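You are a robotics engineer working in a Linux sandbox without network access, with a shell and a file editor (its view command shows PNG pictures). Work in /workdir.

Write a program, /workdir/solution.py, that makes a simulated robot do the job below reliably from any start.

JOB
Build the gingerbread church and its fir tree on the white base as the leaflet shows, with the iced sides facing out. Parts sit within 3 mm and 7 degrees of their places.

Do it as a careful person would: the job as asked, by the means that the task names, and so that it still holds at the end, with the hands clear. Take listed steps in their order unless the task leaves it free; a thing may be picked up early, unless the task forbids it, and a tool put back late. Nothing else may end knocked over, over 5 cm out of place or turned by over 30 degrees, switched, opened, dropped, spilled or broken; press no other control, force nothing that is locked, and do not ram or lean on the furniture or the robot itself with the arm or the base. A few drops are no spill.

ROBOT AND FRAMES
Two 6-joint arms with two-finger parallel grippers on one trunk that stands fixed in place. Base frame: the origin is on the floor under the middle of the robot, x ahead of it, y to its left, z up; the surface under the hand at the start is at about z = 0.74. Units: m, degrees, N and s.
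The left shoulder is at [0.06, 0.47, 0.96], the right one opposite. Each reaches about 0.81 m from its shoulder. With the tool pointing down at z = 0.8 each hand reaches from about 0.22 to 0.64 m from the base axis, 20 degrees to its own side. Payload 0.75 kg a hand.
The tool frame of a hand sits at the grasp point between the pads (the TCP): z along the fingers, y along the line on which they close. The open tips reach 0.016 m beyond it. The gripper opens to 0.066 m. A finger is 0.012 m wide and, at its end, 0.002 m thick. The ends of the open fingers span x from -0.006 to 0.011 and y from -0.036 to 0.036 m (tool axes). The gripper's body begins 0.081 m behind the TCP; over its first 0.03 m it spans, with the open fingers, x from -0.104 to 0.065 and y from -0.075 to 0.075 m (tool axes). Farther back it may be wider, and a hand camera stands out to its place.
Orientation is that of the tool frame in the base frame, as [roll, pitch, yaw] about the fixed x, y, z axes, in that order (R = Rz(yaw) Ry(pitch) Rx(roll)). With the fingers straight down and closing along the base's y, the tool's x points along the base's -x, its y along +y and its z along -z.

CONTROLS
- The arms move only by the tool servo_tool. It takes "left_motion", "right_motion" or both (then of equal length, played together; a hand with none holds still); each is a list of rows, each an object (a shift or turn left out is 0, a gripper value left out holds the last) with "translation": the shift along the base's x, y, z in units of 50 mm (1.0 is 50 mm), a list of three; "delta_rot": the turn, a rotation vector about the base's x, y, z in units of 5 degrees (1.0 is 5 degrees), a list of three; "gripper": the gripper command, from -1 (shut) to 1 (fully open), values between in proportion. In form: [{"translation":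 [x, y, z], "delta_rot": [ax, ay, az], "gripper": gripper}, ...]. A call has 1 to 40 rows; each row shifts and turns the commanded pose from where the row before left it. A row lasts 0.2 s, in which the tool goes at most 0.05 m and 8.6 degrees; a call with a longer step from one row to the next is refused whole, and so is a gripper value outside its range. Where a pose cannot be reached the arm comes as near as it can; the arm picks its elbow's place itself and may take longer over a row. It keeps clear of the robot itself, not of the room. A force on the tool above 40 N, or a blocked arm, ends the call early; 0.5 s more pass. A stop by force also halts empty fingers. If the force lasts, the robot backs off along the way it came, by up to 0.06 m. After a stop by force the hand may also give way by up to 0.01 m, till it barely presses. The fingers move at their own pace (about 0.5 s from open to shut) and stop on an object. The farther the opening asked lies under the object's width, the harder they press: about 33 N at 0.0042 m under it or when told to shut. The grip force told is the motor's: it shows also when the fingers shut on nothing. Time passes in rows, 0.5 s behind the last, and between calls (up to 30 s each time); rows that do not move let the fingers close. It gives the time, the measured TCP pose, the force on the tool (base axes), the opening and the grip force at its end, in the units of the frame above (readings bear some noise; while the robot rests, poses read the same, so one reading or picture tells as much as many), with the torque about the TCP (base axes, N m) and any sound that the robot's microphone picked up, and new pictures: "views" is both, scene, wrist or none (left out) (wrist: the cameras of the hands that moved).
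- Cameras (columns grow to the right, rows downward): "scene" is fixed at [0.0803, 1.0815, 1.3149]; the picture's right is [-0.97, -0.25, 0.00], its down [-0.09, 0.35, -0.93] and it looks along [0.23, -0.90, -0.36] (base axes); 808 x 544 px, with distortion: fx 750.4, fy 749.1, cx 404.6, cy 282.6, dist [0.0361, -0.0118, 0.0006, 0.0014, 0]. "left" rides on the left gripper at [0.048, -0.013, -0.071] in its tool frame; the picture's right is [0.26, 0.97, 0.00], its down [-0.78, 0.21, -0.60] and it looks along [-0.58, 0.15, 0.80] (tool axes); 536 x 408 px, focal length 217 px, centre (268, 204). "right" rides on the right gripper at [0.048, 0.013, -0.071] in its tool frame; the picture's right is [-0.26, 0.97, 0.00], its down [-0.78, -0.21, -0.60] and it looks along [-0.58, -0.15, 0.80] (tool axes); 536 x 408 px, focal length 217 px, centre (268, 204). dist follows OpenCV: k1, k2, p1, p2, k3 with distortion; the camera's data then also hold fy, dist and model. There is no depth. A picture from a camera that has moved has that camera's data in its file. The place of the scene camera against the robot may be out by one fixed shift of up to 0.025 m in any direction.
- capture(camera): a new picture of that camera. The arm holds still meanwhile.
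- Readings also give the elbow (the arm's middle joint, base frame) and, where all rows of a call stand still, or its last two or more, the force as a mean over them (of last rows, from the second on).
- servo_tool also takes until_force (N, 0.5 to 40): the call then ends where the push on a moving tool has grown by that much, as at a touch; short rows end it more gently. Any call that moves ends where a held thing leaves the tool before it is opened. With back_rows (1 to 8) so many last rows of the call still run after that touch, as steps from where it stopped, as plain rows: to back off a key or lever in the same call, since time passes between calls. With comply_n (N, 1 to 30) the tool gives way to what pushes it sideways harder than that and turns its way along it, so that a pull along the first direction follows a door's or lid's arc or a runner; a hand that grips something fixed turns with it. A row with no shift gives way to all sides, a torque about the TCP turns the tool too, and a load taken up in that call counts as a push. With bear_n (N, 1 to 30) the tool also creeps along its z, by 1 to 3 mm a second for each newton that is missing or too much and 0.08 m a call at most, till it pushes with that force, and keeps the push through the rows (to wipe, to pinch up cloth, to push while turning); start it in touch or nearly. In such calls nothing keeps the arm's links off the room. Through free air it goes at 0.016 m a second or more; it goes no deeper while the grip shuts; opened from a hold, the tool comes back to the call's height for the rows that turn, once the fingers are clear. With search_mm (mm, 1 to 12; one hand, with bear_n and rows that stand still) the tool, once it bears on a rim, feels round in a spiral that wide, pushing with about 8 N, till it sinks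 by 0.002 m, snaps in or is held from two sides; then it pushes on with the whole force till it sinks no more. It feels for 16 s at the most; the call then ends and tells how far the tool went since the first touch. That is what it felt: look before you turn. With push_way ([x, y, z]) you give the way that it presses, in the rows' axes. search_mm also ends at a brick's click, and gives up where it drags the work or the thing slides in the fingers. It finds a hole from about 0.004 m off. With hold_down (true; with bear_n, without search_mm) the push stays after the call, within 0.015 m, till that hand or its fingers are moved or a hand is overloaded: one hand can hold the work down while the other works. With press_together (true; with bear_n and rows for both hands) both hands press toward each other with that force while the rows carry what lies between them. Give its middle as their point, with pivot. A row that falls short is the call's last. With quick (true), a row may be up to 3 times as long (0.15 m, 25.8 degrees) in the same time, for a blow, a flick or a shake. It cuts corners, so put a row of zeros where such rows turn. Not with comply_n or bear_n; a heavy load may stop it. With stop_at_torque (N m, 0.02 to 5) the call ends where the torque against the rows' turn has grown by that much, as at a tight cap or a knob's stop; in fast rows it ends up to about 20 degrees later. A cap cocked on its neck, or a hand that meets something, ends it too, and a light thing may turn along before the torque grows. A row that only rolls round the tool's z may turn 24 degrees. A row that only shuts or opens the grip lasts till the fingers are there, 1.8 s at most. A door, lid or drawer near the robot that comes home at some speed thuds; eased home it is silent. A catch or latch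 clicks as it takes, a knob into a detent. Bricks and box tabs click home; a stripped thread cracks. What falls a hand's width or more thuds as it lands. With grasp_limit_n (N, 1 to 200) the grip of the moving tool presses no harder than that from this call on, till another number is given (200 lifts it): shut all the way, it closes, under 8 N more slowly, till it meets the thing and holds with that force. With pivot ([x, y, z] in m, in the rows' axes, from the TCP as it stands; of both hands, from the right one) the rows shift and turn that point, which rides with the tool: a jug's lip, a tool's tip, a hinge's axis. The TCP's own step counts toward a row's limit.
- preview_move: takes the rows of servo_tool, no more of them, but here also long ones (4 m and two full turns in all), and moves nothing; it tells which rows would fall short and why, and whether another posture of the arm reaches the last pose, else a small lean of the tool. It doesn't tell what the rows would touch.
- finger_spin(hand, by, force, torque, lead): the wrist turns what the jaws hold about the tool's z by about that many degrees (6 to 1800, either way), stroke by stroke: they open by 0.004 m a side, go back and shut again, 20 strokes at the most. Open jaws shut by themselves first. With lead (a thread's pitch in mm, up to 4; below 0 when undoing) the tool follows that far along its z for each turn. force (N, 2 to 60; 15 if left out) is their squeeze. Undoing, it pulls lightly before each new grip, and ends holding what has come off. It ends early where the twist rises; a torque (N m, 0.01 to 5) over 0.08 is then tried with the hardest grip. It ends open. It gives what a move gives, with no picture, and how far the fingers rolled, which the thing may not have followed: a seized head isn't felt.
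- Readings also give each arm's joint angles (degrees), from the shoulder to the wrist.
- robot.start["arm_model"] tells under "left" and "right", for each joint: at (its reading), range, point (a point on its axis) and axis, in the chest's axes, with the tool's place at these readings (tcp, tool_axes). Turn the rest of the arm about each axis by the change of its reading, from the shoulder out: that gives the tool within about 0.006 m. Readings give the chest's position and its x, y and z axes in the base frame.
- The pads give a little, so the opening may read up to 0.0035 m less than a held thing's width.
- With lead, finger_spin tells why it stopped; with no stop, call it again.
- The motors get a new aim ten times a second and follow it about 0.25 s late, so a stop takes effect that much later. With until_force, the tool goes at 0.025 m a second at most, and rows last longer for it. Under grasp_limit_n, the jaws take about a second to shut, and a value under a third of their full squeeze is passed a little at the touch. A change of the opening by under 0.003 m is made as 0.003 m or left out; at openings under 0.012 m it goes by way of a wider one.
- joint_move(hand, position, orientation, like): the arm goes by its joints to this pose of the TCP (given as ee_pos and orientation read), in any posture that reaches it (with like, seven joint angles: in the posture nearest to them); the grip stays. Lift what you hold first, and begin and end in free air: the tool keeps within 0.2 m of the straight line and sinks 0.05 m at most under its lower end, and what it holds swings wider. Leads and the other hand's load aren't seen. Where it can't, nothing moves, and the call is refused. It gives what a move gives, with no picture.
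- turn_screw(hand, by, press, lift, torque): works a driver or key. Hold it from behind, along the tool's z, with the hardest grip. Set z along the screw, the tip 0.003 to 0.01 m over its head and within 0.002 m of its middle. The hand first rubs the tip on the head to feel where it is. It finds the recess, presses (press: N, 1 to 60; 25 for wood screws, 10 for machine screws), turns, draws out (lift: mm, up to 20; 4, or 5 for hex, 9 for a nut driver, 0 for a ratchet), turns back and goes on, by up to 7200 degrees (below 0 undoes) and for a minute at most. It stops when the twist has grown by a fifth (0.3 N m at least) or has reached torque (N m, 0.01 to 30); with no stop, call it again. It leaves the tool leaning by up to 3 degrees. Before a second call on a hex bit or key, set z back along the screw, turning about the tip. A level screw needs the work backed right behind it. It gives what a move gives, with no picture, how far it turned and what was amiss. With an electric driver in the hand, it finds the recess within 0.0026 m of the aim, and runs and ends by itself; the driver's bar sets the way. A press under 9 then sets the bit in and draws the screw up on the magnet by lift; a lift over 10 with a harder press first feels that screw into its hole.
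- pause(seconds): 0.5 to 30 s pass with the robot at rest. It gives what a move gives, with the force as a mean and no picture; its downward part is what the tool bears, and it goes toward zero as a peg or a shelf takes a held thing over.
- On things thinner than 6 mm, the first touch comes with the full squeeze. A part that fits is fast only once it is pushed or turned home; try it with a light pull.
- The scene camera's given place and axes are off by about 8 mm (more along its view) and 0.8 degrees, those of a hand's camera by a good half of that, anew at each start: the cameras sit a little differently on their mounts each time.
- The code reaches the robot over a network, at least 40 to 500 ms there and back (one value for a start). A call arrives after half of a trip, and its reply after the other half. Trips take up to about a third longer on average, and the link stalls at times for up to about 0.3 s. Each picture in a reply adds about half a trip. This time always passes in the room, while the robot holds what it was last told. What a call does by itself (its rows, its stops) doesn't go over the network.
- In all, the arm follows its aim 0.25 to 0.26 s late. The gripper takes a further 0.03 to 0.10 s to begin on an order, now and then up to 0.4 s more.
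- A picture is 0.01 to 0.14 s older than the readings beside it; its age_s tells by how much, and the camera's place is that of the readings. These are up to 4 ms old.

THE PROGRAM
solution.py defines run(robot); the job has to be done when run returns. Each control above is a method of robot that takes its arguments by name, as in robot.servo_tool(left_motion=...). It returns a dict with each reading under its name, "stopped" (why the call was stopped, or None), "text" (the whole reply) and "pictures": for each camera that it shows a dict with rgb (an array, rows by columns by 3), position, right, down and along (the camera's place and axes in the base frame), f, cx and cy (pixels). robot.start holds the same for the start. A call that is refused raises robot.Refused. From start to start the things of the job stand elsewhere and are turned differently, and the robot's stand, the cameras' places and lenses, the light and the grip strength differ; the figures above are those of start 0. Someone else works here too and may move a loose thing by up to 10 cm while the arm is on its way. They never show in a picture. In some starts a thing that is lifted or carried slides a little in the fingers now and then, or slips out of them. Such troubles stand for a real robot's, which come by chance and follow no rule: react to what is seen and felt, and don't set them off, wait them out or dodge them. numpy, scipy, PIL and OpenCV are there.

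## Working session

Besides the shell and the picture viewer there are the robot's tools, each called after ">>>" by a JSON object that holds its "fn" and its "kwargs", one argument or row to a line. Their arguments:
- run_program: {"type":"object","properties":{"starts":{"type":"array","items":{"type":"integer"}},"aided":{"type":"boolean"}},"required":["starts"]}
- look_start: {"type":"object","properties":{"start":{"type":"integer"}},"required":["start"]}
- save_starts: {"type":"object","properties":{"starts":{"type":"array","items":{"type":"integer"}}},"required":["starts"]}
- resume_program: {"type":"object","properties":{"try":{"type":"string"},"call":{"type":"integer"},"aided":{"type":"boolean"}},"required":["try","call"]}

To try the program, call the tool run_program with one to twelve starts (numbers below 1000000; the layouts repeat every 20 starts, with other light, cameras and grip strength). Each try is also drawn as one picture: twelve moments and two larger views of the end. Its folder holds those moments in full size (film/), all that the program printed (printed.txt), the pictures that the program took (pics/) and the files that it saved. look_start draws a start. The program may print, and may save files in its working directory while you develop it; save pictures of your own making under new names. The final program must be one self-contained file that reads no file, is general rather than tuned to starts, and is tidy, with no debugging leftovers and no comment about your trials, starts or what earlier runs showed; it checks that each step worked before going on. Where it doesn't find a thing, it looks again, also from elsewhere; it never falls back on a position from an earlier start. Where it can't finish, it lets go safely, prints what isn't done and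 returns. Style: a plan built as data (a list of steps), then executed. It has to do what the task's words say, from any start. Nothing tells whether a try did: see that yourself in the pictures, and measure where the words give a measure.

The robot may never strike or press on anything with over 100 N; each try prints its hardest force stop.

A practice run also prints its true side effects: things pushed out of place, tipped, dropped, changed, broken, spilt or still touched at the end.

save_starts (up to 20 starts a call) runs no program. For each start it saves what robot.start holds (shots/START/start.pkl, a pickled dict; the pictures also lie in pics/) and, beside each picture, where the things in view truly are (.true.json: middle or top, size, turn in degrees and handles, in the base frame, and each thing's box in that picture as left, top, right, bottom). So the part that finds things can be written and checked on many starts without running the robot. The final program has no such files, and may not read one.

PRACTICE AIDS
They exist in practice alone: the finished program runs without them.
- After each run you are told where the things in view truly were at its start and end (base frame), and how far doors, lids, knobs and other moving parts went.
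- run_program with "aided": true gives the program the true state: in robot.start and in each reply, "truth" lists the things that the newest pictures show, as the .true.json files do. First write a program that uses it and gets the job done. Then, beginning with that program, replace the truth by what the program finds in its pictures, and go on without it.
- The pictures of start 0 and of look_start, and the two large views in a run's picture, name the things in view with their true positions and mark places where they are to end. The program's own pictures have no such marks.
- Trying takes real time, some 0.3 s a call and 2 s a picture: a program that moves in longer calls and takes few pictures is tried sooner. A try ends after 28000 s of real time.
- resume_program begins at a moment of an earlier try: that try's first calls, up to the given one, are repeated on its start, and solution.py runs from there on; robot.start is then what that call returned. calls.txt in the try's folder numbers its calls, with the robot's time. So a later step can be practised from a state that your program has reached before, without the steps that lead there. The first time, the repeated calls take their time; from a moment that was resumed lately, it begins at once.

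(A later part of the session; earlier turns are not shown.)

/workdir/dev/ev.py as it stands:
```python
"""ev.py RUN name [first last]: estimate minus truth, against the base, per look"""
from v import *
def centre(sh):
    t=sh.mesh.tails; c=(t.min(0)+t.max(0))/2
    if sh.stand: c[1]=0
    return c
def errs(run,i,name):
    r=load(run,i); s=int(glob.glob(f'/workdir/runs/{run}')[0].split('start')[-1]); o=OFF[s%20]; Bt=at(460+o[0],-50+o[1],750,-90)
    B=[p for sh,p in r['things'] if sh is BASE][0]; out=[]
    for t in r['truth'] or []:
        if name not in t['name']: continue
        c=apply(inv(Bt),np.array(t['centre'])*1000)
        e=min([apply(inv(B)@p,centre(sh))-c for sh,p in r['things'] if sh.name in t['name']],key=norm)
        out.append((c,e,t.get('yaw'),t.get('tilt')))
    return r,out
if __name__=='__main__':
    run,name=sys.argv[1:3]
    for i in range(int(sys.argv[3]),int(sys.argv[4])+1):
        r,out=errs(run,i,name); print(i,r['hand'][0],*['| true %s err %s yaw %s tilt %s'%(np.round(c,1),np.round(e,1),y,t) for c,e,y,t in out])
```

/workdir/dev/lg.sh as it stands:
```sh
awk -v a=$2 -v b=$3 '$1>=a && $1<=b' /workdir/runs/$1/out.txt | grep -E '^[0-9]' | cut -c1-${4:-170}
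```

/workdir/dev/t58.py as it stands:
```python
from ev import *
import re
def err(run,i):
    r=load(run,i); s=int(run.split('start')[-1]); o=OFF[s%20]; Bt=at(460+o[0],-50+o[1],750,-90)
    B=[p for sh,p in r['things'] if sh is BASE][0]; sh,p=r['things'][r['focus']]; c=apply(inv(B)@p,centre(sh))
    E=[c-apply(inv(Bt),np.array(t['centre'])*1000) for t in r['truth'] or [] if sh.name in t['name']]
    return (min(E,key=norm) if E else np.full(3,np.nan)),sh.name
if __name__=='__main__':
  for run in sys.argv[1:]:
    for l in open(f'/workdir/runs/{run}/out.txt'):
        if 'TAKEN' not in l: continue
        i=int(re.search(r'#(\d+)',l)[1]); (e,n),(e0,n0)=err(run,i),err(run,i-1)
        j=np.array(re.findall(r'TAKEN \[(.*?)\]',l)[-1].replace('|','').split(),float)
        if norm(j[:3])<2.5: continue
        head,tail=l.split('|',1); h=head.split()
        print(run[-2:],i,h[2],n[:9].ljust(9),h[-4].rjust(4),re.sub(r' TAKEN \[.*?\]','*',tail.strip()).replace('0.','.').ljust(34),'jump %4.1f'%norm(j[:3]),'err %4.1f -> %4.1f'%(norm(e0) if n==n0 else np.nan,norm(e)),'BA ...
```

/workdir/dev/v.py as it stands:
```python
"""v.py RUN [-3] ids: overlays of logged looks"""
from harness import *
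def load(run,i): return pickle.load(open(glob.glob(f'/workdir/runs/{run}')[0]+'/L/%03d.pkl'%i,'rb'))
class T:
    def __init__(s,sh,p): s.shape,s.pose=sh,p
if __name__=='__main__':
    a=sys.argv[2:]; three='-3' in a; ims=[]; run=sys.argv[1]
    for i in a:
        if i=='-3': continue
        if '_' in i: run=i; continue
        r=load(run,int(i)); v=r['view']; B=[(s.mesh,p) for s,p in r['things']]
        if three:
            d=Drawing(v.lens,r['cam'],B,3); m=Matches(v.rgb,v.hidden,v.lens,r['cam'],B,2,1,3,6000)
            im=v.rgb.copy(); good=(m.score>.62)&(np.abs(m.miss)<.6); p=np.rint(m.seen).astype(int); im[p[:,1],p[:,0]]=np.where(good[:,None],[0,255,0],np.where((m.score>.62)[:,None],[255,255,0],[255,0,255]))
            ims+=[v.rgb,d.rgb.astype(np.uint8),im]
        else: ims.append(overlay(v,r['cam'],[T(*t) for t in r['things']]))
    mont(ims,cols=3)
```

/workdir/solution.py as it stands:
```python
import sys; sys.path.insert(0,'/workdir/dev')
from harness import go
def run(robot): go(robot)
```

View /tmp/m.png

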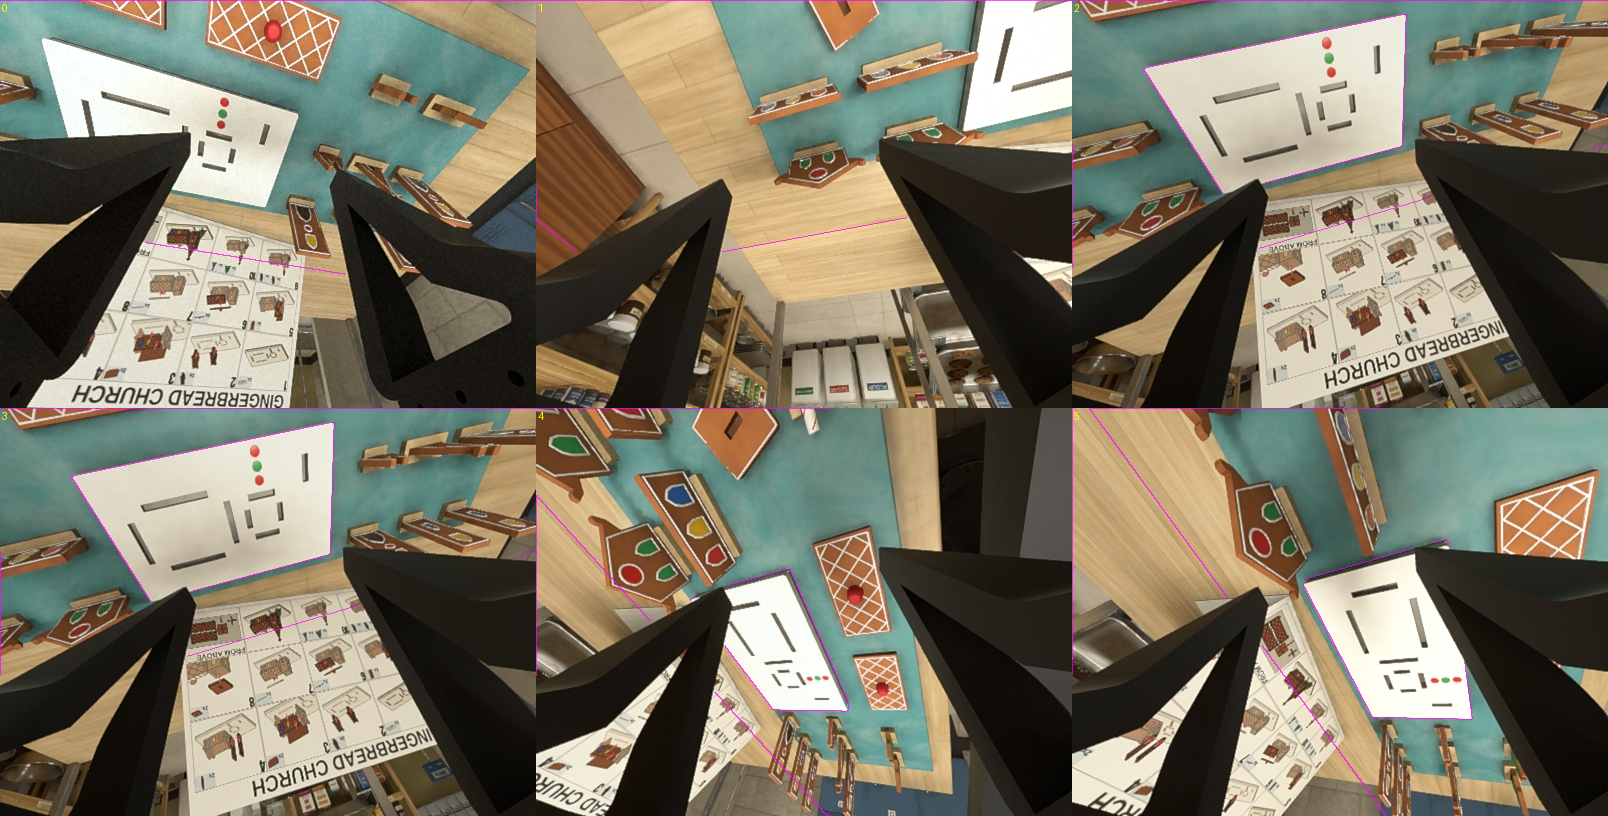

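```bash
cd /workdir && bash dev/lg.sh 027_start15 268 341 170 | grep -v "seen [a-z]"; grep -c TAKEN runs/027_start15/out.txt;  python dev/t58.py 027_start15 027_start10 027_start14 026_start7
```

```text
270 shut 3.10 6.70 25.50
271 #113 l t776/1385 spire foot 674 0.66 4435 1.00 | 0.90 0.66 0.65
272 #114 l t782/1394 spire foot 627 0.55 4371 0.98 | 0.88 0.55 0.56 0.39
275 #115 r t790/1409 spire foot 572 0.53 3662 0.94 | 0.88 0.53 0.60 0.51
275 above [0.41 0.92 17.46 | 0.01 0.80 -0.04]
276 hover [-0.4  0.8 -2.7] [ 11.7 -18.7   1.7]
277 hover [-0.3  1.1 -1.9] [ 2.1 -2.5 -4.2]
278 peck 0 [ 0. -0.] [1.00 -0.10 4.38 | -0.14 -0.18 -0.28] 4.00 [ 2.  -3.8  2.6] 25.40
279 peck 0 [ 0. -0.] [1.49 -0.49 2.58 | -0.23 -0.18 -0.34] 0.88 [ 0.7 -3.2  3.8] 25.30
280 peck 0 [ 0. -0.] [1.78 -0.78 2.17 | -0.31 -0.29 -0.40] -0.93 [ 0.9 -2.1  3.1] 25.60
281 peck 0 [ 0. -0.] [1.68 -0.72 0.06 | -0.32 -0.28 -0.31] -2.50 [ 2.2 -2.5  4.5] 25.50
282 #116 r t800/1431 spire foot 366 0.51 2437 0.93 | 0.86 0.51 0.54
282 seen [0.61 -0.70 0.10 | -0.33 -0.14 -0.36]
283 #117 l t803/1443 spire foot 686 0.45 4509 0.97 | 0.83 0.45 0.47 0.36
283 line [2.29 -2.28 7.36 | -0.96 -0.26 -0.04] [-2.4  3.7 -3.6]
283 TROUBLE the spire foot does not line up with its place
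284 #118 l t807/1451 spire foot 640 0.59 4521 0.98 | 0.89 0.59 0.59
284 transfer 3.8 spire foot left [11. -0. 43.] t32
286 #119 l t813/1464 spire foot 643 0.62 4534 0.98 | 0.87 0.62 0.61 0.31
289 #120 r t821/1480 spire foot 616 0.56 4044 0.94 | 0.87 0.56 0.64 0.52
289 above [-0.63 -0.44 22.53 | -0.22 0.05 0.11]
290 hover [-0.8  0.5 -3.2] [-0.6  1.3  2. ]
291 hover [ 0.2  0.3 -2.1] [-0.6  0.6 -4.7]
292 hover [ 1.5 -0.3  0.7] [ 10.8 -16.1  -0.4]
293 peck 0 [ 0. -0.] [0.57 0.15 7.60 | 0.05 -0.22 0.06] 4.00 [  7.3 -10.7   0.3] 25.50
294 peck 0 [ 0. -0.] [0.48 -0.35 6.20 | -0.13 -0.23 0.14] 2.50 [  6.7 -10.8   1.8] 25.60
295 peck 0 [ 0. -0.] [0.28 -0.07 4.29 | -0.13 -0.23 0.13] 1.00 [-6.6 10.7 -1.3] 25.20
296 peck 0 [ 0. -0.] [-0.20 -0.01 2.40 | -0.05 -0.12 0.17] -0.50 [0.1 0.1 1.7] 25.80
297 peck 0 [ 0. -0.] [0.68 0.06 -0.02 | -0.04 -0.32 0.15] -2.50 [-5.6  8.8  3.2] 25.40
298 #121 r t834/1504 spire foot 370 0.51 2438 0.93 | 0.87 0.51 0.52 0.43
298 seen [0.19 0.27 -0.17 | 0.13 -0.06 0.15]
299 #122 l t837/1517 spire foot 654 0.51 4527 0.97 | 0.73 0.51 0.49 0.41
299 line [0.69 -0.50 1.35 | -0.40 0.02 -0.01] [ 4.5 -5.4 -3.2]
300 line [0.88 0.31 2.45 | -0.06 -0.07 0.21] [ 1.2 -1.7  2.7]
301 line [-0.60 1.38 -1.24 | 0.37 0.15 0.05] [ 3.6 -5.2  0.9]
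302 line [-0.22 0.99 -0.94 | 0.28 0.04 0.10] [ 1.9 -2.3 -4.3]
303 #123 l t843/1530 spire foot 646 0.49 4470 0.97 | 0.76 0.49 0.49 0.31
303 line [0.39 0.01 0.62 | 0.02 -0.06 -0.05] [-0.6 -0.8 -3.3]
305 #124 l t848/1543 spire foot 545 0.53 2844 0.99 | 0.83 0.53 0.53 0.48
306 #125 r t851/1548 spire foot 760 0.69 3866 0.96 | 0.87 0.69 0.75
306 PLACED spire foot [0.29 -0.33 0.01 | 0.28 -0.24 0.33] [ 0.4  0.3 -0.4]
306 STEP 14 fir tree top
306 transfer 1.0 fir tree top left [ 0.  0. 55.] t10
307 #126 l t858/1555 fir tree top 223 0.89 1516 1.00 | 0.93
308 #127 l t860/1559 fir tree top 287 0.76 2743 0.99 | 0.89 0.59 0.76 TAKEN [-0.36 0.51 -0.79 | 0.73 0.15 -0.58] 0.63
308 grasp [-1.46 -1.72 1.28 | 0.23 -0.72 0.14]
310 shut 1.35 6.90 23.10
311 STOP True stopped in row 6 (left hand): the held thing left the tool; the commanded pose is now the measured one time: 866.1
311 TROUBLE the fir tree top slipped out of the fingers
313 #128 l t870/1577 fir tree top 291 0.00 2657 0.16 | 0.74
314 #129 l t872/1580 spire top 483 0.84 1936 0.95 | 0.84
315 #130 l t874/1583 spire top 478 0.79 1926 0.94 | 0.84
316 #131 l t876/1586 spire top 270 0.85 929 0.96 | 0.83
317 #132 l t878/1589 spire top 33 0.97 155 0.93 | 0.81
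317 transfer 14.8 fir tree top left [ 0.  4. 22.] t90 -> right [-13.   0.   8.] t144 at [289.  -3. 975.]
318 #133 l t888/1606 fir tree top 947 0.72 7377 1.00 | 0.85 0.32 0.72 TAKEN [0.76 0.10 0.21 | -0.96 1.64 0.88]
319 #134 l t892/1611 fir tree top 1338 0.57 12761 0.99 | 0.91 0.57 0.65
319 grasp [-1.46 -0.49 1.72 | 1.23 0.69 0.36]
322 STOP False stopped in row 3 (left hand): the held thing left the tool; the commanded pose is now the measured one time: 897.1
322 shut 2.50 42.10 24.40
323 #135 l t900/1624 fir tree top 1377 0.40 13378 0.95 | 0.87 0.29 0.40 TAKEN [-0.10 -0.25 -2.73 | -0.03 -0.47 -0.07] 0.40
324 #136 l t907/1635 fir tree top 1244 0.46 13479 0.97 | 0.83 0.46 0.47
325 #137 r t912/1647 fir tree top 143 0.58 951 1.00 | 0.86 0.00 0.54 TAKEN [1.20 0.23 -1.38 | -0.06 -3.76 -1.15] 0.58 TAKEN [5.29 0.13 -1.02 | -0.12 -4.28 0.27] 0.55
326 #138 r t916/1654 fir tree top 323 0.36 2157 0.95 | 0.86 0.36 0.39 0.40
326 grasp [3.12 -17.01 1.29 | -1.41 0.09 -2.90]
330 STOP False stopped in row 1 (left hand): the force on the tool passed its limit at 40 N (the readings are from after the stop) (hand on the other arm); the commanded 
330 shut 1.35 8.00 3.30
331 STOP False stopped in row 1 (right hand): the held thing left the tool; the commanded pose is now the measured one time: 924.7
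331 TROUBLE the left arm was stopped
332 #139 l t927/1672 fir tree top 873 0.03 8251 0.09 | 0.49 0.46
332 transfer 4.4 fir tree top right [-14.   0.   1.] t145 -> left [ 0.  0. 55.] t10 at [197.  23. 968.]
333 TROUBLE the fir tree top slipped out of the fingers
335 #140 r t936/1682 fir tree top 465 0.00 3426 0.02 | 0.72
336 #141 r t941/1688 roof 1469 0.95 7642 1.00 | 0.81
337 #142 r t943/1692 spire foot 328 0.73 1551 0.98 | 0.78
339 #143 l t952/1701 fir tree foot 111 0.98 396 1.00 | 0.80
341 #144 r t960/1710 roof 1573 0.85 7073 0.98 | 0.78
341 TROUBLE the fir tree top cannot be brought to its place by either arm
10
15 49 l narrow to  234 .89 .01 .92* .94 .64               jump  5.9 err  0.7 ->  0.9 
15 84 r roof      3738 .67 .21 .77* .77 .77               jump  3.9 err  1.8 ->  0.6 
15 135 l fir tree  1377 .87 .29 .40* .40                   jump  2.7 err  0.8 ->  1.3 
15 137 r fir tree   143 .86 .00 .54* .58* .55              jump  5.4 err  1.4 ->  4.3 BAD
10 49 l narrow to  219 .88 .54 .93* .99* .43              jump  4.2 err  0.2 ->  0.6 
10 85 r roof      4063 .64 .07 .70* .71 .70               jump  6.6 err  0.7 ->  0.5 
10 120 l spire foo  570 .69 .10 .23 .05 .36*               jump  3.6 err  1.7 ->  3.0 BAD
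10 121 r spire foo  336 .86 .21 .51* .60* .48              jump  5.2 err  3.0 ->  3.7 BAD
14 124 l spire foo  278 .86 .23 .31 .45* .51*              jump  6.8 err  0.6 ->  0.6 
t7 53 l narrow to  393 .85 .43 .58* .45                   jump  3.1 err  0.9 ->  1.0 
t7 54 r narrow to  338 .84 .66 .89* .83                   jump  2.9 err  1.0 ->  3.2 BAD
t7 130 l fir tree   178 .63 .40 .56* .64* .81*             jump 10.3 err  0.5 ->  1.8 
```

```bash
cd /workdir && grep -E " shut |transfer" runs/027_start15/out.txt | cut -c1-60 | tr '\n' ';'; echo; sed -n '308,313p;319,333p' runs/027_start15/calls.txt | cut -c1-200; grep -h -A1 "shut 1.35" runs/0{18,19,2?}_*/out.txt | cut -c1-120; python dev/v.py 027_start15 127 128 133 135 137 138
```

```text
11 transfer 0.4 gable wall right [ 0.  0. 78.] t10;15 shut 3.10 7.10 10.50;17 shut 4.03 6.70 26.30;31 transfer 0.2 gable wall right [ 0.  0. 78.] t0;35 shut 3.10 6.70 26.40;47 transfer 0.5 long wall right [ 0.  0. 52.] t10;51 shut 3.10 6.70 25.40;71 transfer 0.2 long wall right [ 0.  0. 52.] t0;74 shut 3.10 6.70 25.20;98 transfer 1.6 narrow tower wall left [-10.   0. 116.] t30;104 shut 3.10 7.10 9.70;106 shut 4.03 6.70 26.60;120 transfer 0.8 narrow tower wall left [  0.   0. 108.] t20;124 shut 3.10 6.70 26.00;136 transfer 2.9 wide tower wall left [ -7.   0. 118.] t40;140 shut 3.10 6.70 24.90;156 transfer 1.6 wide tower wall left [  0.   0. 117.] t20;160 shut 3.10 6.70 26.60;172 transfer 2.4 roof right [ 0.  0. 18.] t40;177 shut 4.30 19.10 18.60;188 transfer 0.7 roof right [ 0.  0. 18.] t10;196 shut 4.30 18.60 16.50;198 shut 4.67 18.40 17.50;208 transfer 1.6 peppermint stick right [0. 0. 3.] t20;212 shut 1.75 9.40 4.80;225 transfer 2.5 tower lid right [ 0.  0. 12.] t30;229 shut 5.50 55.40 15.30;231 shut 5.89 55.20 17.90;246 transfer 1.5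 fir tree foot left [-12.   0.  40.] t20;251 shut 3.10 6.70 25.60;263 transfer 3.0 spire foot left [10.  0. 44.] t30;270 shut 3.10 6.70 25.50;284 transfer 3.8 spire foot left [11. -0. 43.] t32;306 transfer 1.0 fir tree top left [ 0.  0. 55.] t10;310 shut 1.35 6.90 23.10;317 transfer 14.8 fir tree top left [ 0.  4. 22.] t90 -> rig;322 shut 2.50 42.10 24.40;330 shut 1.35 8.00 3.30;332 transfer 4.4 fir tree top right [-14.   0.   1.] t145 ->;
308 860.1 s servo_tool
309 862.6 s servo_tool
310 864.4 s servo_tool
311 866.1 s servo_tool
312 867.6 s servo_tool
313 869.7 s servo_tool
319 891.7 s servo_tool
320 894.0 s servo_tool
321 894.9 s servo_tool
322 897.1 s servo_tool
323 900.4 s servo_tool
324 906.6 s servo_tool
325 912.4 s servo_tool
326 916.3 s servo_tool
327 919.5 s servo_tool
328 921.0 s servo_tool
329 922.6 s servo_tool
330 923.7 s servo_tool
331 924.7 s servo_tool
332 926.9 s servo_tool
333 932.7 s servo_tool
506 shut 1.35 7.60 5.40
507 #255 l t1731/3325 fir tree top 205 0.72 1818 0.99 | 0.75 0.72 0.71 0.72
--
516 shut 1.35 7.60 5.40
517 #261 l t1768/3395 fir tree top 150 0.70 1478 0.99 | 0.72 0.70 0.68 0.74
--
346 shut 1.35 7.40 5.60
347 #152 l t1025/1777 fir tree top 156 0.47 1367 1.00 | 0.86 0.47 0.46 0.47
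--
441 shut 1.35 7.10 16.70
442 #165 l t1113/2199 fir tree top 129 0.66 1153 0.99 | 0.92 0.66 0.62 0.57
--
367 shut 1.35 7.00 19.40
368 #143 l t929/1816 fir tree top 193 0.41 1589 1.00 | 0.96 0.41 0.49 0.43
--
386 shut 1.35 7.70 3.10
387 #165 l t1115/2106 fir tree top 164 0.40 1755 0.99 | 0.83 0.40 0.46 0.47
--
476 shut 1.35 7.70 4.30
477 #226 l t1249/2493 fir tree top 160 0.73 1228 0.99 | 0.91 0.73 0.78 0.74
--
308 shut 1.35 7.70 4.10
309 #129 l t935/1936 fir tree top 188 0.48 1646 0.99 | 0.91 0.48 0.55 0.56
--
319 shut 1.35 7.00 16.30
320 #128 l t959/1743 fir tree top 194 0.58 1771 0.98 | 0.93 0.58 0.69 0.68
--
295 shut 1.35 7.60 4.40
296 #133 l t885/1621 fir tree top 145 0.50 1288 0.97 | 0.95 0.50 0.54 0.60
--
310 shut 1.35 6.90 23.10
311 STOP True stopped in row 6 (left hand): the held thing left the tool; the commanded pose is now the measured one tim
--
330 shut 1.35 8.00 3.30
331 STOP False stopped in row 1 (right hand): the held thing left the tool; the commanded pose is now the measured one t
```

View /tmp/m.png

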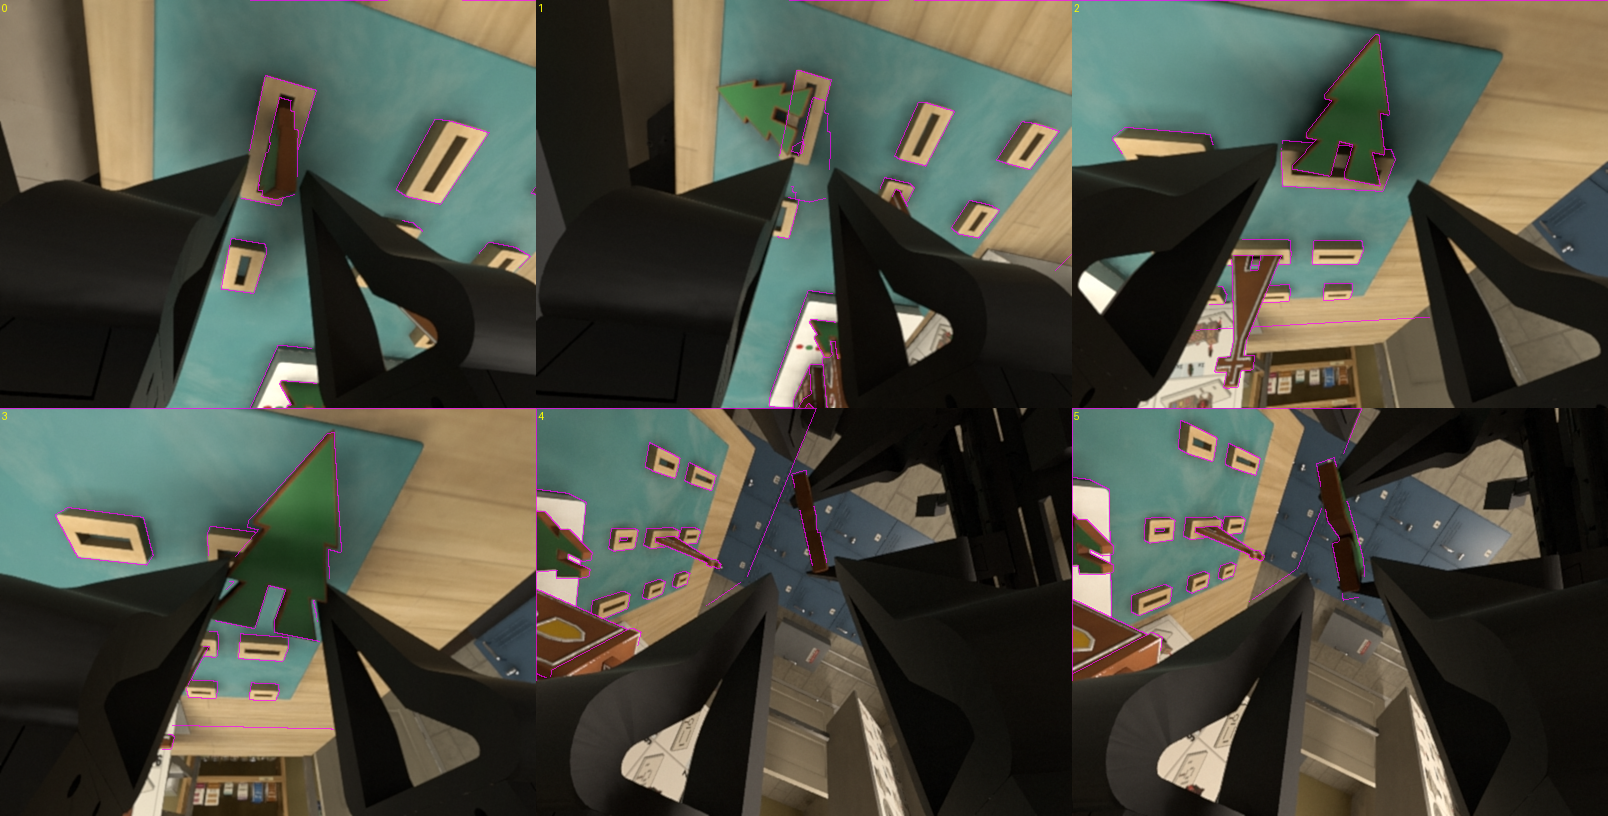

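```bash
cd /workdir && ls runs runs/027_start15 | tr '\n' ' '; grep -rl "dent" runs/*/*.txt | head; bash dev/lg.sh 019_start32 344 354; for f in runs/01[0-7]_*/out.txt; do echo $f; grep -A6 -E "transfer.*fir tree top" $f | cut -c1-130 | head -12; done
```

```text
runs: 002_start3 003_start0 004_start4 005_start1 005_start4 006_start11 006_start4 007_start0 007_start16 008_start0 008_start16 009_start16 009_start8 010_start16 010_start8 011_start16 011_start8 012_start0 012_start13 013_start13 013_start20 014_start13 014_start20 015_start13 015_start20 016_start20 017_start1 017_start12 017_start19 017_start3 018_start1 018_start12 019_start22 019_start32 020_start25 020_start40 021_start23 021_start33 023_start33 023_start45 024_start46 024_start52 026_start7 026_start9 027_start10 027_start14 027_start15 027_start29  runs/027_start15: L calls.txt film film.png moves.pkl out.txt pics printed.txt solution.py state00.pkl state01.pkl state02.pkl state03.pkl state04.pkl state05.pkl state06.pkl state07.pkl state08.pkl state09.pkl state10.pkl state11.pkl state12.pkl state13.pkl state14.pkl 345 #143 l t861/1787 spire foot 265 0.34 2137 1.00 | 0.77 0.34 0.32
345 PLACED spire foot [1.13 0.77 -0.47 | 0.27 0.11 -0.16] 1.42 0.33
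345 STEP 14 fir tree top
345 transfer 1.2 fir tree top left [ 0.  0. 55.] t10
346 #144 l t868/1796 fir tree top 209 0.93 1354 0.99 | 0.90
347 #145 l t870/1801 fir tree top 280 0.77 2544 0.99 | 0.88 0.68 0.67 0.77 TAKEN [0.07 -0.75 0.15 | -0.75 -0.10 -0.64]
347 grasp [-1.31 0.76 -2.01 | 0.36 -0.02 0.50]
351 STOP False stopped in row 2 (left hand): the held thing left the tool; the commanded pose is now the measured one time: 874.9
351 TROUBLE the left arm was stopped
352 #146 l t877/1817 fir tree top 180 0.30 1209 0.69 | 0.84
352 transfer 1.2 fir tree top left [ 0.  0. 55.] t10
353 #147 l t884/1829 fir tree top 213 0.29 1364 0.35 | 0.90 0.29 0.38 0.32
353 TROUBLE the fir tree top is not where it was
354 #148 l t886/1833 spire top 622 0.86 2579 0.98 | 0.90
runs/010_start16/out.txt
runs/010_start8/out.txt
runs/011_start16/out.txt
runs/011_start8/out.txt
runs/012_start0/out.txt
runs/012_start13/out.txt
runs/013_start13/out.txt
runs/013_start20/out.txt
runs/014_start13/out.txt
runs/014_start20/out.txt
runs/015_start13/out.txt
runs/015_start20/out.txt
runs/016_start20/out.txt
runs/017_start1/out.txt
runs/017_start12/out.txt
runs/017_start19/out.txt
runs/017_start3/out.txt
```

```bash
cd /workdir && grep -H -E "shut|STOP" runs/01[0-9]_*/out.txt | grep -v "shut [34]\.[0-9]* [67]\." | cut -c1-150 | head -40; grep -H "fir tree top" runs/01[0-8]_*/out.txt | cut -c1-120 | head -20; python dev/v.py 019_start32 145 146 147; cat dev/slides3.py | head -40
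```

```text
runs/010_start16/out.txt:#6 l shut 21.1 w7.1 11.0 [-8.61  5.38 -0.09] ('wide tower wall', 531, 0.36)
runs/015_start13/out.txt:222 shut 3.00 19.20 10.90
runs/015_start13/out.txt:240 shut 3.00 18.80 7.90
runs/015_start13/out.txt:259 shut 1.70 9.30 4.60
runs/015_start13/out.txt:275 shut 4.00 56.00 10.80
runs/015_start20/out.txt:214 shut 3.00 16.80 0.10
runs/015_start20/out.txt:216 shut 3.50 16.80 0.10
runs/015_start20/out.txt:218 shut 4.00 15.80 0.00
runs/015_start20/out.txt:220 shut 4.50 15.80 0.10
runs/015_start20/out.txt:227 shut 3.00 18.90 13.30
runs/015_start20/out.txt:251 shut 1.70 9.50 3.70
runs/015_start20/out.txt:253 shut 2.20 8.40 17.40
runs/015_start20/out.txt:268 STOP stopped in row 9 (right hand): the force on the tool passed its limit at 40 N (the readings are from after the stop)
runs/015_start20/out.txt:275 shut 3.00 4.20 0.00
runs/015_start20/out.txt:277 shut 3.50 3.60 0.10
runs/015_start20/out.txt:279 shut 4.00 4.60 0.10
runs/015_start20/out.txt:281 shut 4.50 3.40 0.10
runs/015_start20/out.txt:303 shut 3.00 5.30 0.00
runs/015_start20/out.txt:305 shut 3.50 4.40 0.10
runs/015_start20/out.txt:307 shut 4.00 4.80 0.00
runs/015_start20/out.txt:309 shut 4.50 3.60 0.00
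runs/018_start1/out.txt:183 shut 3.00 18.70 13.20
runs/018_start1/out.txt:192 STOP True None time: 557.0
runs/018_start1/out.txt:197 STOP True stopped in row 3 (right hand): the held thing left the tool; the commanded pose is now the measured one time: 57
runs/018_start1/out.txt:202 shut 3.00 19.10 12.50
runs/018_start1/out.txt:220 shut 3.00 19.10 15.80
runs/018_start1/out.txt:232 shut 1.70 9.40 4.00
runs/018_start1/out.txt:234 shut 2.20 8.50 16.30
runs/018_start1/out.txt:249 shut 4.00 55.60 12.80
runs/018_start1/out.txt:263 shut 4.00 55.60 12.50
runs/018_start1/out.txt:317 shut 1.20 7.70 4.30
runs/019_start22/out.txt:171 shut 3.00 19.00 10.90
runs/019_start22/out.txt:184 shut 3.00 19.50 12.30
runs/019_start22/out.txt:200 shut 3.00 19.20 12.40
runs/019_start22/out.txt:203 STOP True stopped in row 5 (left hand): the held thing left the tool; the commanded pose is now the measured one time: 59
runs/019_start22/out.txt:211 shut 3.00 19.00 9.00
runs/019_start22/out.txt:225 shut 1.70 9.50 5.00
runs/019_start22/out.txt:242 shut 4.00 56.00 8.60
runs/019_start22/out.txt:258 shut 4.00 56.00 9.80
runs/019_start22/out.txt:315 shut 1.20 7.50 5.20
runs/017_start1/out.txt:10 patch [260. 415.] 1.78 fir tree top 397 0.89 spire top 148 0.52 fir tree foot 60 0.47
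runs/017_start12/out.txt:11 patch [310. 465.] 1.71 fir tree top 581 0.89 spire top 143 0.47 fir tree foot 113 0.47
runs/017_start19/out.txt:11 patch [357.5 362.5] 1.56 fir tree top 446 0.88 spire top 97 0.44 narrow tower wall 33 0.40
runs/017_start3/out.txt:11 patch [317.5 260. ] 1.67 fir tree top 760 0.90 gable wall 279 0.51 spire top 265 0.50
runs/018_start1/out.txt:11 patch [265. 310.] 1.70 fir tree foot 483 0.86 fir tree top -29 0.33 spire foot -34 0.31
runs/018_start1/out.txt:11 patch [262.5 410. ] 1.68 fir tree top 508 0.90 spire top 142 0.48 wide tower wall 10 0.36
runs/018_start1/out.txt:314 STEP 14 fir tree top
runs/018_start1/out.txt:314 transfer 1.4 fir tree top left [ 0.  0. 55.] t10
runs/018_start1/out.txt:315 #133 l t922/1739 fir tree top 201 0.94 1189 1.00 | 0.83
runs/018_start1/out.txt:316 #134 l t925/1743 fir tree top 250 0.72 2029 0.99 | 0.83 0.72 0.77 [0.16 0.90 0.21 | 0.63 0.1
runs/018_start1/out.txt:318 #135 l t929/1754 fir tree top 157 0.53 1302 0.98 | 0.87 0.53 0.53 [-0.92 -0.05 0.94 | 0.19 0
runs/018_start1/out.txt:319 #136 l t937/1771 fir tree top 140 0.84 1320 0.98 | 0.54 0.53
runs/018_start1/out.txt:323 #137 r t953/1805 fir tree top 236 0.86 1251 0.99 | 0.79
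runs/018_start1/out.txt:330 #138 r t964/1830 fir tree top 137 0.87 541 0.99 | 0.79
runs/018_start1/out.txt:333 #139 l t969/1843 fir tree top 185 0.73 1103 1.00 | 0.65 0.73 0.73 [-0.32 -0.02 -0.39 | 0.01 
runs/018_start1/out.txt:333 PLACED fir tree top [-0.70 0.42 -0.23 | 0.45 0.53 -0.67] 0.45 0.96
runs/018_start12/out.txt:11 patch [310.  462.5] 1.80 fir tree top 336 0.90 spire top 184 0.66 gable wall 84 0.45
"""true slides between own looks in one grip"""
from ev import *
import re
for run in sys.argv[1:]:
  for d in sorted(glob.glob(f'/workdir/runs/{run}*')):
    run=d.split('/')[-1]; s=int(d.split('start')[-1]); o=OFF[s%20]; Bt=at(460+o[0],-50+o[1],750,-90); print(run); held=None; prev=None; n=0
    for l in open(d+'/out.txt'):
        if ' shut ' in l: held=prev['hand']; sq=l.split()[-1]; n+=1; first=True; last=None
        if 'PLACED' in l or 'TROUBLE' in l or ' hover ' in l or ' line ' in l: held=None
        m=re.search(r'#(\d+) (.) ',l)
        if not m: continue
        r=prev=load(run,int(m[1]))
        if held!=r['hand']: continue
        sh,p=r['things'][r['focus']]; B=[q for t,q in r['things'] if t is BASE][0]
        c=[apply(B@inv(Bt),np.array(t['centre'])*1000) for t in r['truth'] or [] if sh.name in t['name']]
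        if not c: continue
        c=min(c,key=lambda x:norm(x-apply(p,centre(sh)))); tool=r['cam']@inv(camera_mount(held)); loc=apply(inv(tool),c)
        dlt=loc-(apply(inv(tool)@p,centre(sh)) if last is None else last); 
        if last is not None: print("%s%s/%s:%.1f"%(sh.name[:4]+sh.name[-2:],m[1],sq[:-3],(tool[:3,:3]@dlt)[2]),end="  ")
        last=loc
    print('  grips',n)
```

View /tmp/m.png

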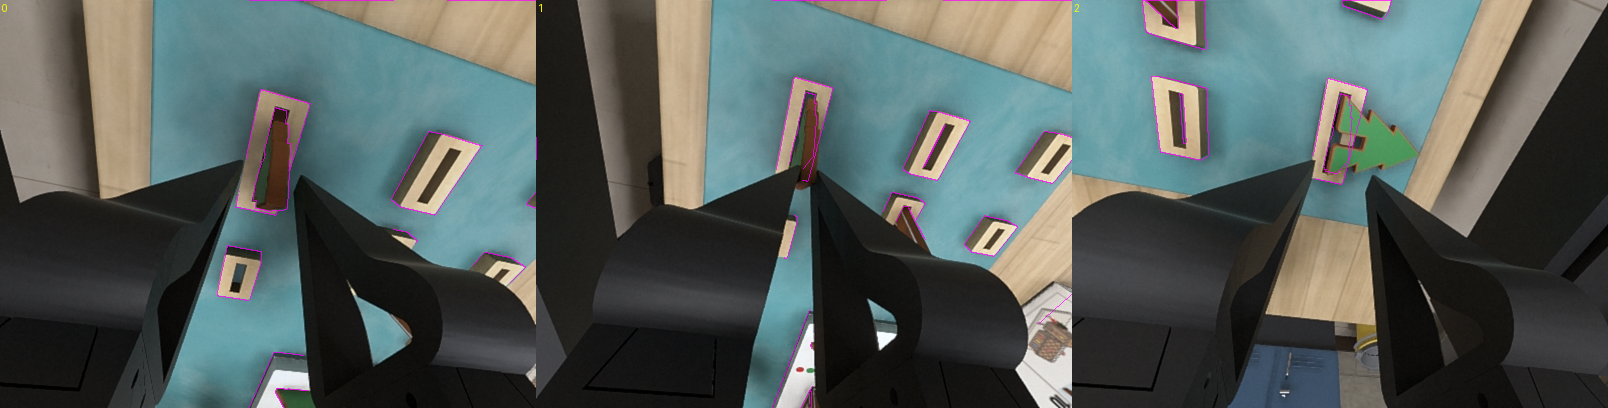

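```bash
cd /workdir && sed -i 's/if last is not None: print(/if last is not None and norm(dlt)>3: print(/' dev/slides3.py && python dev/slides3.py 018 019 021 023 024 026 027 2>&1 | tail -40; bash dev/lg.sh 019_start22 198 204;  bash dev/lg.sh 021_start23 229 235; python dev/t58.py 027_start29 026_start9 | head
```

```text
018_start1
  grips 19
018_start12
longll36/17:-4.6  narrll56/17:-5.9  widell71/16:-4.1    grips 11
019_start22
roofof95/9:-4.5  toweid110/8:-4.6  toweid116/9:-3.8    grips 19
019_start32
roofof93/12:-4.1    grips 26
021_start23
peppck118/12:1.4    grips 21
021_start33
longll50/20:-1.0  longll61/17:1.1  narrll68/20:2.9    grips 14
023_start33
  grips 38
023_start45
longll30/21:-3.9  narrll49/22:-0.5    grips 24
024_start46
  grips 41
024_start52
longll62/24:-7.3  narrll101/23:0.2  widell108/23:0.4  roofof149/18:-0.8  peppck177/5:-0.5  toweid185/16:-0.3  fir ot206/25:0.3  spirot216/23:-1.1  spirop237/25:-4.4    grips 31
026_start7
narrll53/23:-3.9  toweid106/16:-2.5  fir op130/4:-8.7    grips 26
026_start9
narrll50/22:-9.0  widell64/20:-5.0    grips 20
027_start10
narrll49/20:-3.7  roofof85/13:-5.3    grips 32
027_start14
spirot124/20:-7.5    grips 19
027_start15
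narrll49/26:-6.2    grips 21
027_start29
longll41/19:31.9  longll54/21:0.9    grips 13
200 shut 3.00 19.20 12.40
201 #88 l t582/1218 roof 3726 0.80 38464 0.97 | 0.76 0.66 0.80 TAKEN [0.16 -0.20 -0.47 | 0.01 -0.08 0.06]
203 STOP True stopped in row 5 (left hand): the held thing left the tool; the commanded pose is now the measured one time: 590.5
203 TROUBLE the roof slipped out of the fingers
229 #98 r t669/1090 roof 3484 0.84 29162 0.99 | 0.73
229 PLACED roof [-0.63 -0.80 0.03 | 0.61 0.02 0.03] 1.12 0.61
229 STEP 10 peppermint stick
229 transfer 1.8 peppermint stick right [0. 0. 3.] t20
230 #99 r t673/1097 peppermint stick 484 0.65 4783 0.96 | 0.80 0.65 0.67 0.64
231 #100 r t677/1102 peppermint stick 562 0.50 7777 0.91 | 0.58 0.50 0.51 0.16
231 grasp [0.65 0.49 1.88 | 0.25 0.04 -0.39]
233 STOP False stopped in row 3 (right hand): the held thing left the tool; the commanded pose is now the measured one time: 681.5
233 shut 1.75 8.60 16.60
234 TROUBLE the peppermint stick slipped out of the fingers
29 24 r gable wal  497 .88 .77 .97* .94                   jump  2.8 err  0.3 ->  1.3 
29 41 r long wall  661 .37 .37 .22 .01 .04 .00 .30*       jump 29.2 err 45.5 -> 14.4 BAD
29 42 r long wall  603 .51 .41 .39 .31 .74*               jump 11.4 err 14.4 ->  4.7 BAD
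29 46 l long wall 1882 .79 .12 .36* .35 .02               jump  2.8 err  2.7 ->  0.8 
29 50 l long wall  353 .45 .40 .01 .46* .28               jump  6.1 err 12.2 -> 10.3 BAD
29 51 r long wall  518 .82 .40 .74* .63                   jump  2.7 err 10.3 -> 10.8 BAD
29 53 r long wall  523 .82 .18 .65* .76* .59              jump  3.5 err 10.3 -> 10.2 BAD
29 55 l long wall  346 .46 .42 .02 .01 .42*               jump  8.0 err 13.0 -> 14.4 BAD
29 56 r long wall  509 .63 .28 .19 .48*                   jump 11.0 err 14.4 -> 15.8 BAD
29 60 l long wall  380 .46 .42 .04 .28* .00               jump 11.6 err 15.7 -> 10.4 BAD
```

```bash
cd /workdir && for r in 023_start33 023_start45 027_start10 027_start14 026_start7; do echo $r; sed -n '/STEP 14/,/STEP 15/p' runs/$r/out.txt | grep -E "shut|peck" | awk '{printf "%s:%s ", $2, $NF}'; echo; done; grep -n "grasp_limit" -r dev/*.py /tmp/src_0*/ runs/*/solution.py | cut -c1-200 | head; ls runs/005_start1 runs/006_start4 runs/004_start4
```

```text
023_start33
shut:16.70 peck:17.40 peck:17.30 peck:17.50 peck:17.30 
023_start45
shut:19.40 peck:19.70 peck:19.70 peck:19.40 peck:19.60 
027_start10
shut:16.30 peck:17.30 peck:17.50 peck:16.70 peck:17.00 
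027_start14
shut:4.40 peck:3.80 peck:4.20 peck:4.00 peck:4.80 peck:4.60 
026_start7
shut:4.10 peck:3.60 peck:4.90 peck:4.30 peck:4.30 peck:4.20 
runs/008_start0/solution.py:21:        a.move(opening=0,rest=6,grasp_limit_n=5.5); p.unsettle(spread(.3,(1.5,.3,.5)))
runs/008_start0/solution.py:49:            a.move(opening=0,rest=4,grasp_limit_n=n); log.p('N',n,a.opening,a.reply[hand+'_grip_force'])
runs/008_start0/solution.py:54:                a.move(opening=0,rest=4,grasp_limit_n=n); log.p(sh.name,'N',n,'%.1f'%a.opening,a.reply[hand+'_grip_force'],a.reply['time'])
runs/008_start16/solution.py:21:        a.move(opening=0,rest=6,grasp_limit_n=5.5); p.unsettle(spread(.3,(1.5,.3,.5)))
runs/008_start16/solution.py:49:            a.move(opening=0,rest=4,grasp_limit_n=n); log.p('N',n,a.opening,a.reply[hand+'_grip_force'])
runs/008_start16/solution.py:54:                a.move(opening=0,rest=4,grasp_limit_n=n); log.p(sh.name,'N',n,'%.1f'%a.opening,a.reply[hand+'_grip_force'],a.reply['time'])
runs/004_start4:
calls.txt
film
film.png
log.pkl
pics
printed.txt
solution.py

runs/005_start1:
calls.txt
film
film.png
log.pkl
pics
printed.txt
solution.py

runs/006_start4:
calls.txt
film
film.png
log.pkl
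out.txt
pics
printed.txt
solution.py
```

```bash
cd /workdir && wc -l src/*.py && cat src/l_main.py
```

```text
    98 src/a_geom.py
   124 src/c_render.py
   133 src/d_match.py
   194 src/e_shapes.py
   121 src/f_kin.py
   377 src/g_world.py
   146 src/h_arm.py
   398 src/i_plan.py
   273 src/j_find.py
   372 src/k_skills.py
    76 src/l_main.py
  2312 total
from k_skills import *  # DEV

# ---------------------------------------------------------------- the plan, in the leaflet's order

PITCH = 35.6 * DEG  # of the roofs
ONE_WAY, BOTH_WAYS = (0,), (0, 180)
INTO_SLOT = [[at(0, 0, 42), at(0, 0, 20)]]
BETWEEN_GABLES = [[at(0, 0, 82, yaw), at(0, 0, 26, yaw), at(0, 0, 20)] for yaw in (-25, 25)]
AGAINST_TOWER = [[at(0, -22, 45), pose((0, -4, 20), rx(1.2 * DEG))]]
JUST_ABOVE = at(0, 0, 1.3)

PLAN = [
    Step(GABLE, BASE, at(NAVE - 61, 0, FLOOR, -90), ONE_WAY, INTO_SLOT, TAB),
    Step(GABLE, BASE, at(NAVE + 61, 0, FLOOR, 90), ONE_WAY, INTO_SLOT, TAB),
    Step(LONG_WALL, BASE, at(NAVE, 41, FLOOR, 180), ONE_WAY, BETWEEN_GABLES, TAB),
    Step(LONG_WALL, BASE, at(NAVE, -41, FLOOR, 0), ONE_WAY, BETWEEN_GABLES, TAB),
    Step(NARROW_WALL, BASE, at(TOWER + 23, 0, FLOOR, 90), ONE_WAY, [[at(0, 15, 42), at(0, 0, 20)]], TAB),
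    Step(NARROW_WALL, BASE, at(TOWER - 23, 0, FLOOR, -90), ONE_WAY, INTO_SLOT, TAB),
    Step(WIDE_WALL, BASE, at(TOWER, 26, FLOOR, 180), ONE_WAY, AGAINST_TOWER, TAB),
    Step(WIDE_WALL, BASE, at(TOWER, -26, FLOOR, 0), ONE_WAY, AGAINST_TOWER, TAB),
    *[Step(ROOF, BASE, at(NAVE, 0, 0, yaw) @ pose((0, -28, 90), rx(PITCH)), BOTH_WAYS,
           [[at(0, 0, 35), at(0, 2, 13)]], 0, at(0, 1.2, 1.5)) for yaw in (180, 0)],
    Step(STICK, BASE, at(NAVE, 0, 116.8), BOTH_WAYS, [[at(8, 0, 35), at(2, 0, 16)]], 0, at(0, 0, 5.5)),
    Step(LID, BASE, at(TOWER, 0, 126), BOTH_WAYS, [[at(0, 0, 35), at(0, 0, 15)]], 7, JUST_ABOVE),
    Step(TREE_FOOT, BASE, at(*TREE, FLOOR, 90), BOTH_WAYS, INTO_SLOT, TAB),
    Step(SPIRE_FOOT, LID, at(0, 0, 7.5, 90), BOTH_WAYS, [[at(0, 0, 35), at(0, 0, 16)]], 7.5, JUST_ABOVE),
    Step(TREE_TOP, TREE_FOOT, at(0, 0, TAB, 90), BOTH_WAYS, [[at(0, 0, 70), at(0, 0, 48)]], 20),
    Step(SPIRE_TOP, SPIRE_FOOT, at(0, 0, 7.5, 90), BOTH_WAYS, [[at(0, 0, 75), at(0, 0, 55)]], 23, JUST_ABOVE),
]
ATTEMPTS = 6  # at any one step


def unfinished(world):
    return [step for step in PLAN if not any(thing.placed is step for thing in world.things)]


def build(arms):
    """Works through the plan; after a mishap it gets clear, finds what was lost and tries the step again."""
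    world, mishaps = arms[0].world, []
    take_stock(arms, [step.shape for step in PLAN])
    while unfinished(world) or mishaps:
        HOOK[2](arms, mishaps)  # DEV
        try:
            if mishaps:
                get_clear(arms)
                find_again(arms, getattr(mishaps[-1], "thing", None), (unfinished(world) or PLAN)[0])
            if world.missing:
                raise Trouble(f"the {world.missing[0].name} is nowhere to be seen")
            for step in unfinished(world)[:1]:
                carry_out(step, arms)
            true_up(arms)
            if not unfinished(world):
                look_over(arms)
            mishaps, arms[0].failed, arms[1].failed = [], [], []
        except Trouble as trouble:
            note("TROUBLE", trouble)  # DEV
            mishaps.append(trouble)
            if len(mishaps) == ATTEMPTS:
                raise


def run(robot):
    world = World()
    arms = [Arm(robot, world, hand) for hand in SIDE]
    arms[1].other, arms[0].other = arms
    try:
        build(arms)
    except (Trouble, robot.Refused) as trouble:
        print(f"Stopped: {trouble}. Not in place:", ", ".join(step.shape.name for step in unfinished(world)))
        with suppress(Trouble):
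            get_clear(arms)
    for arm in sorted(arms, key=lambda arm: arm.held is not None):
        with suppress(Trouble):
            if arm.held:
                put_away(arm)
            park(arm)
```

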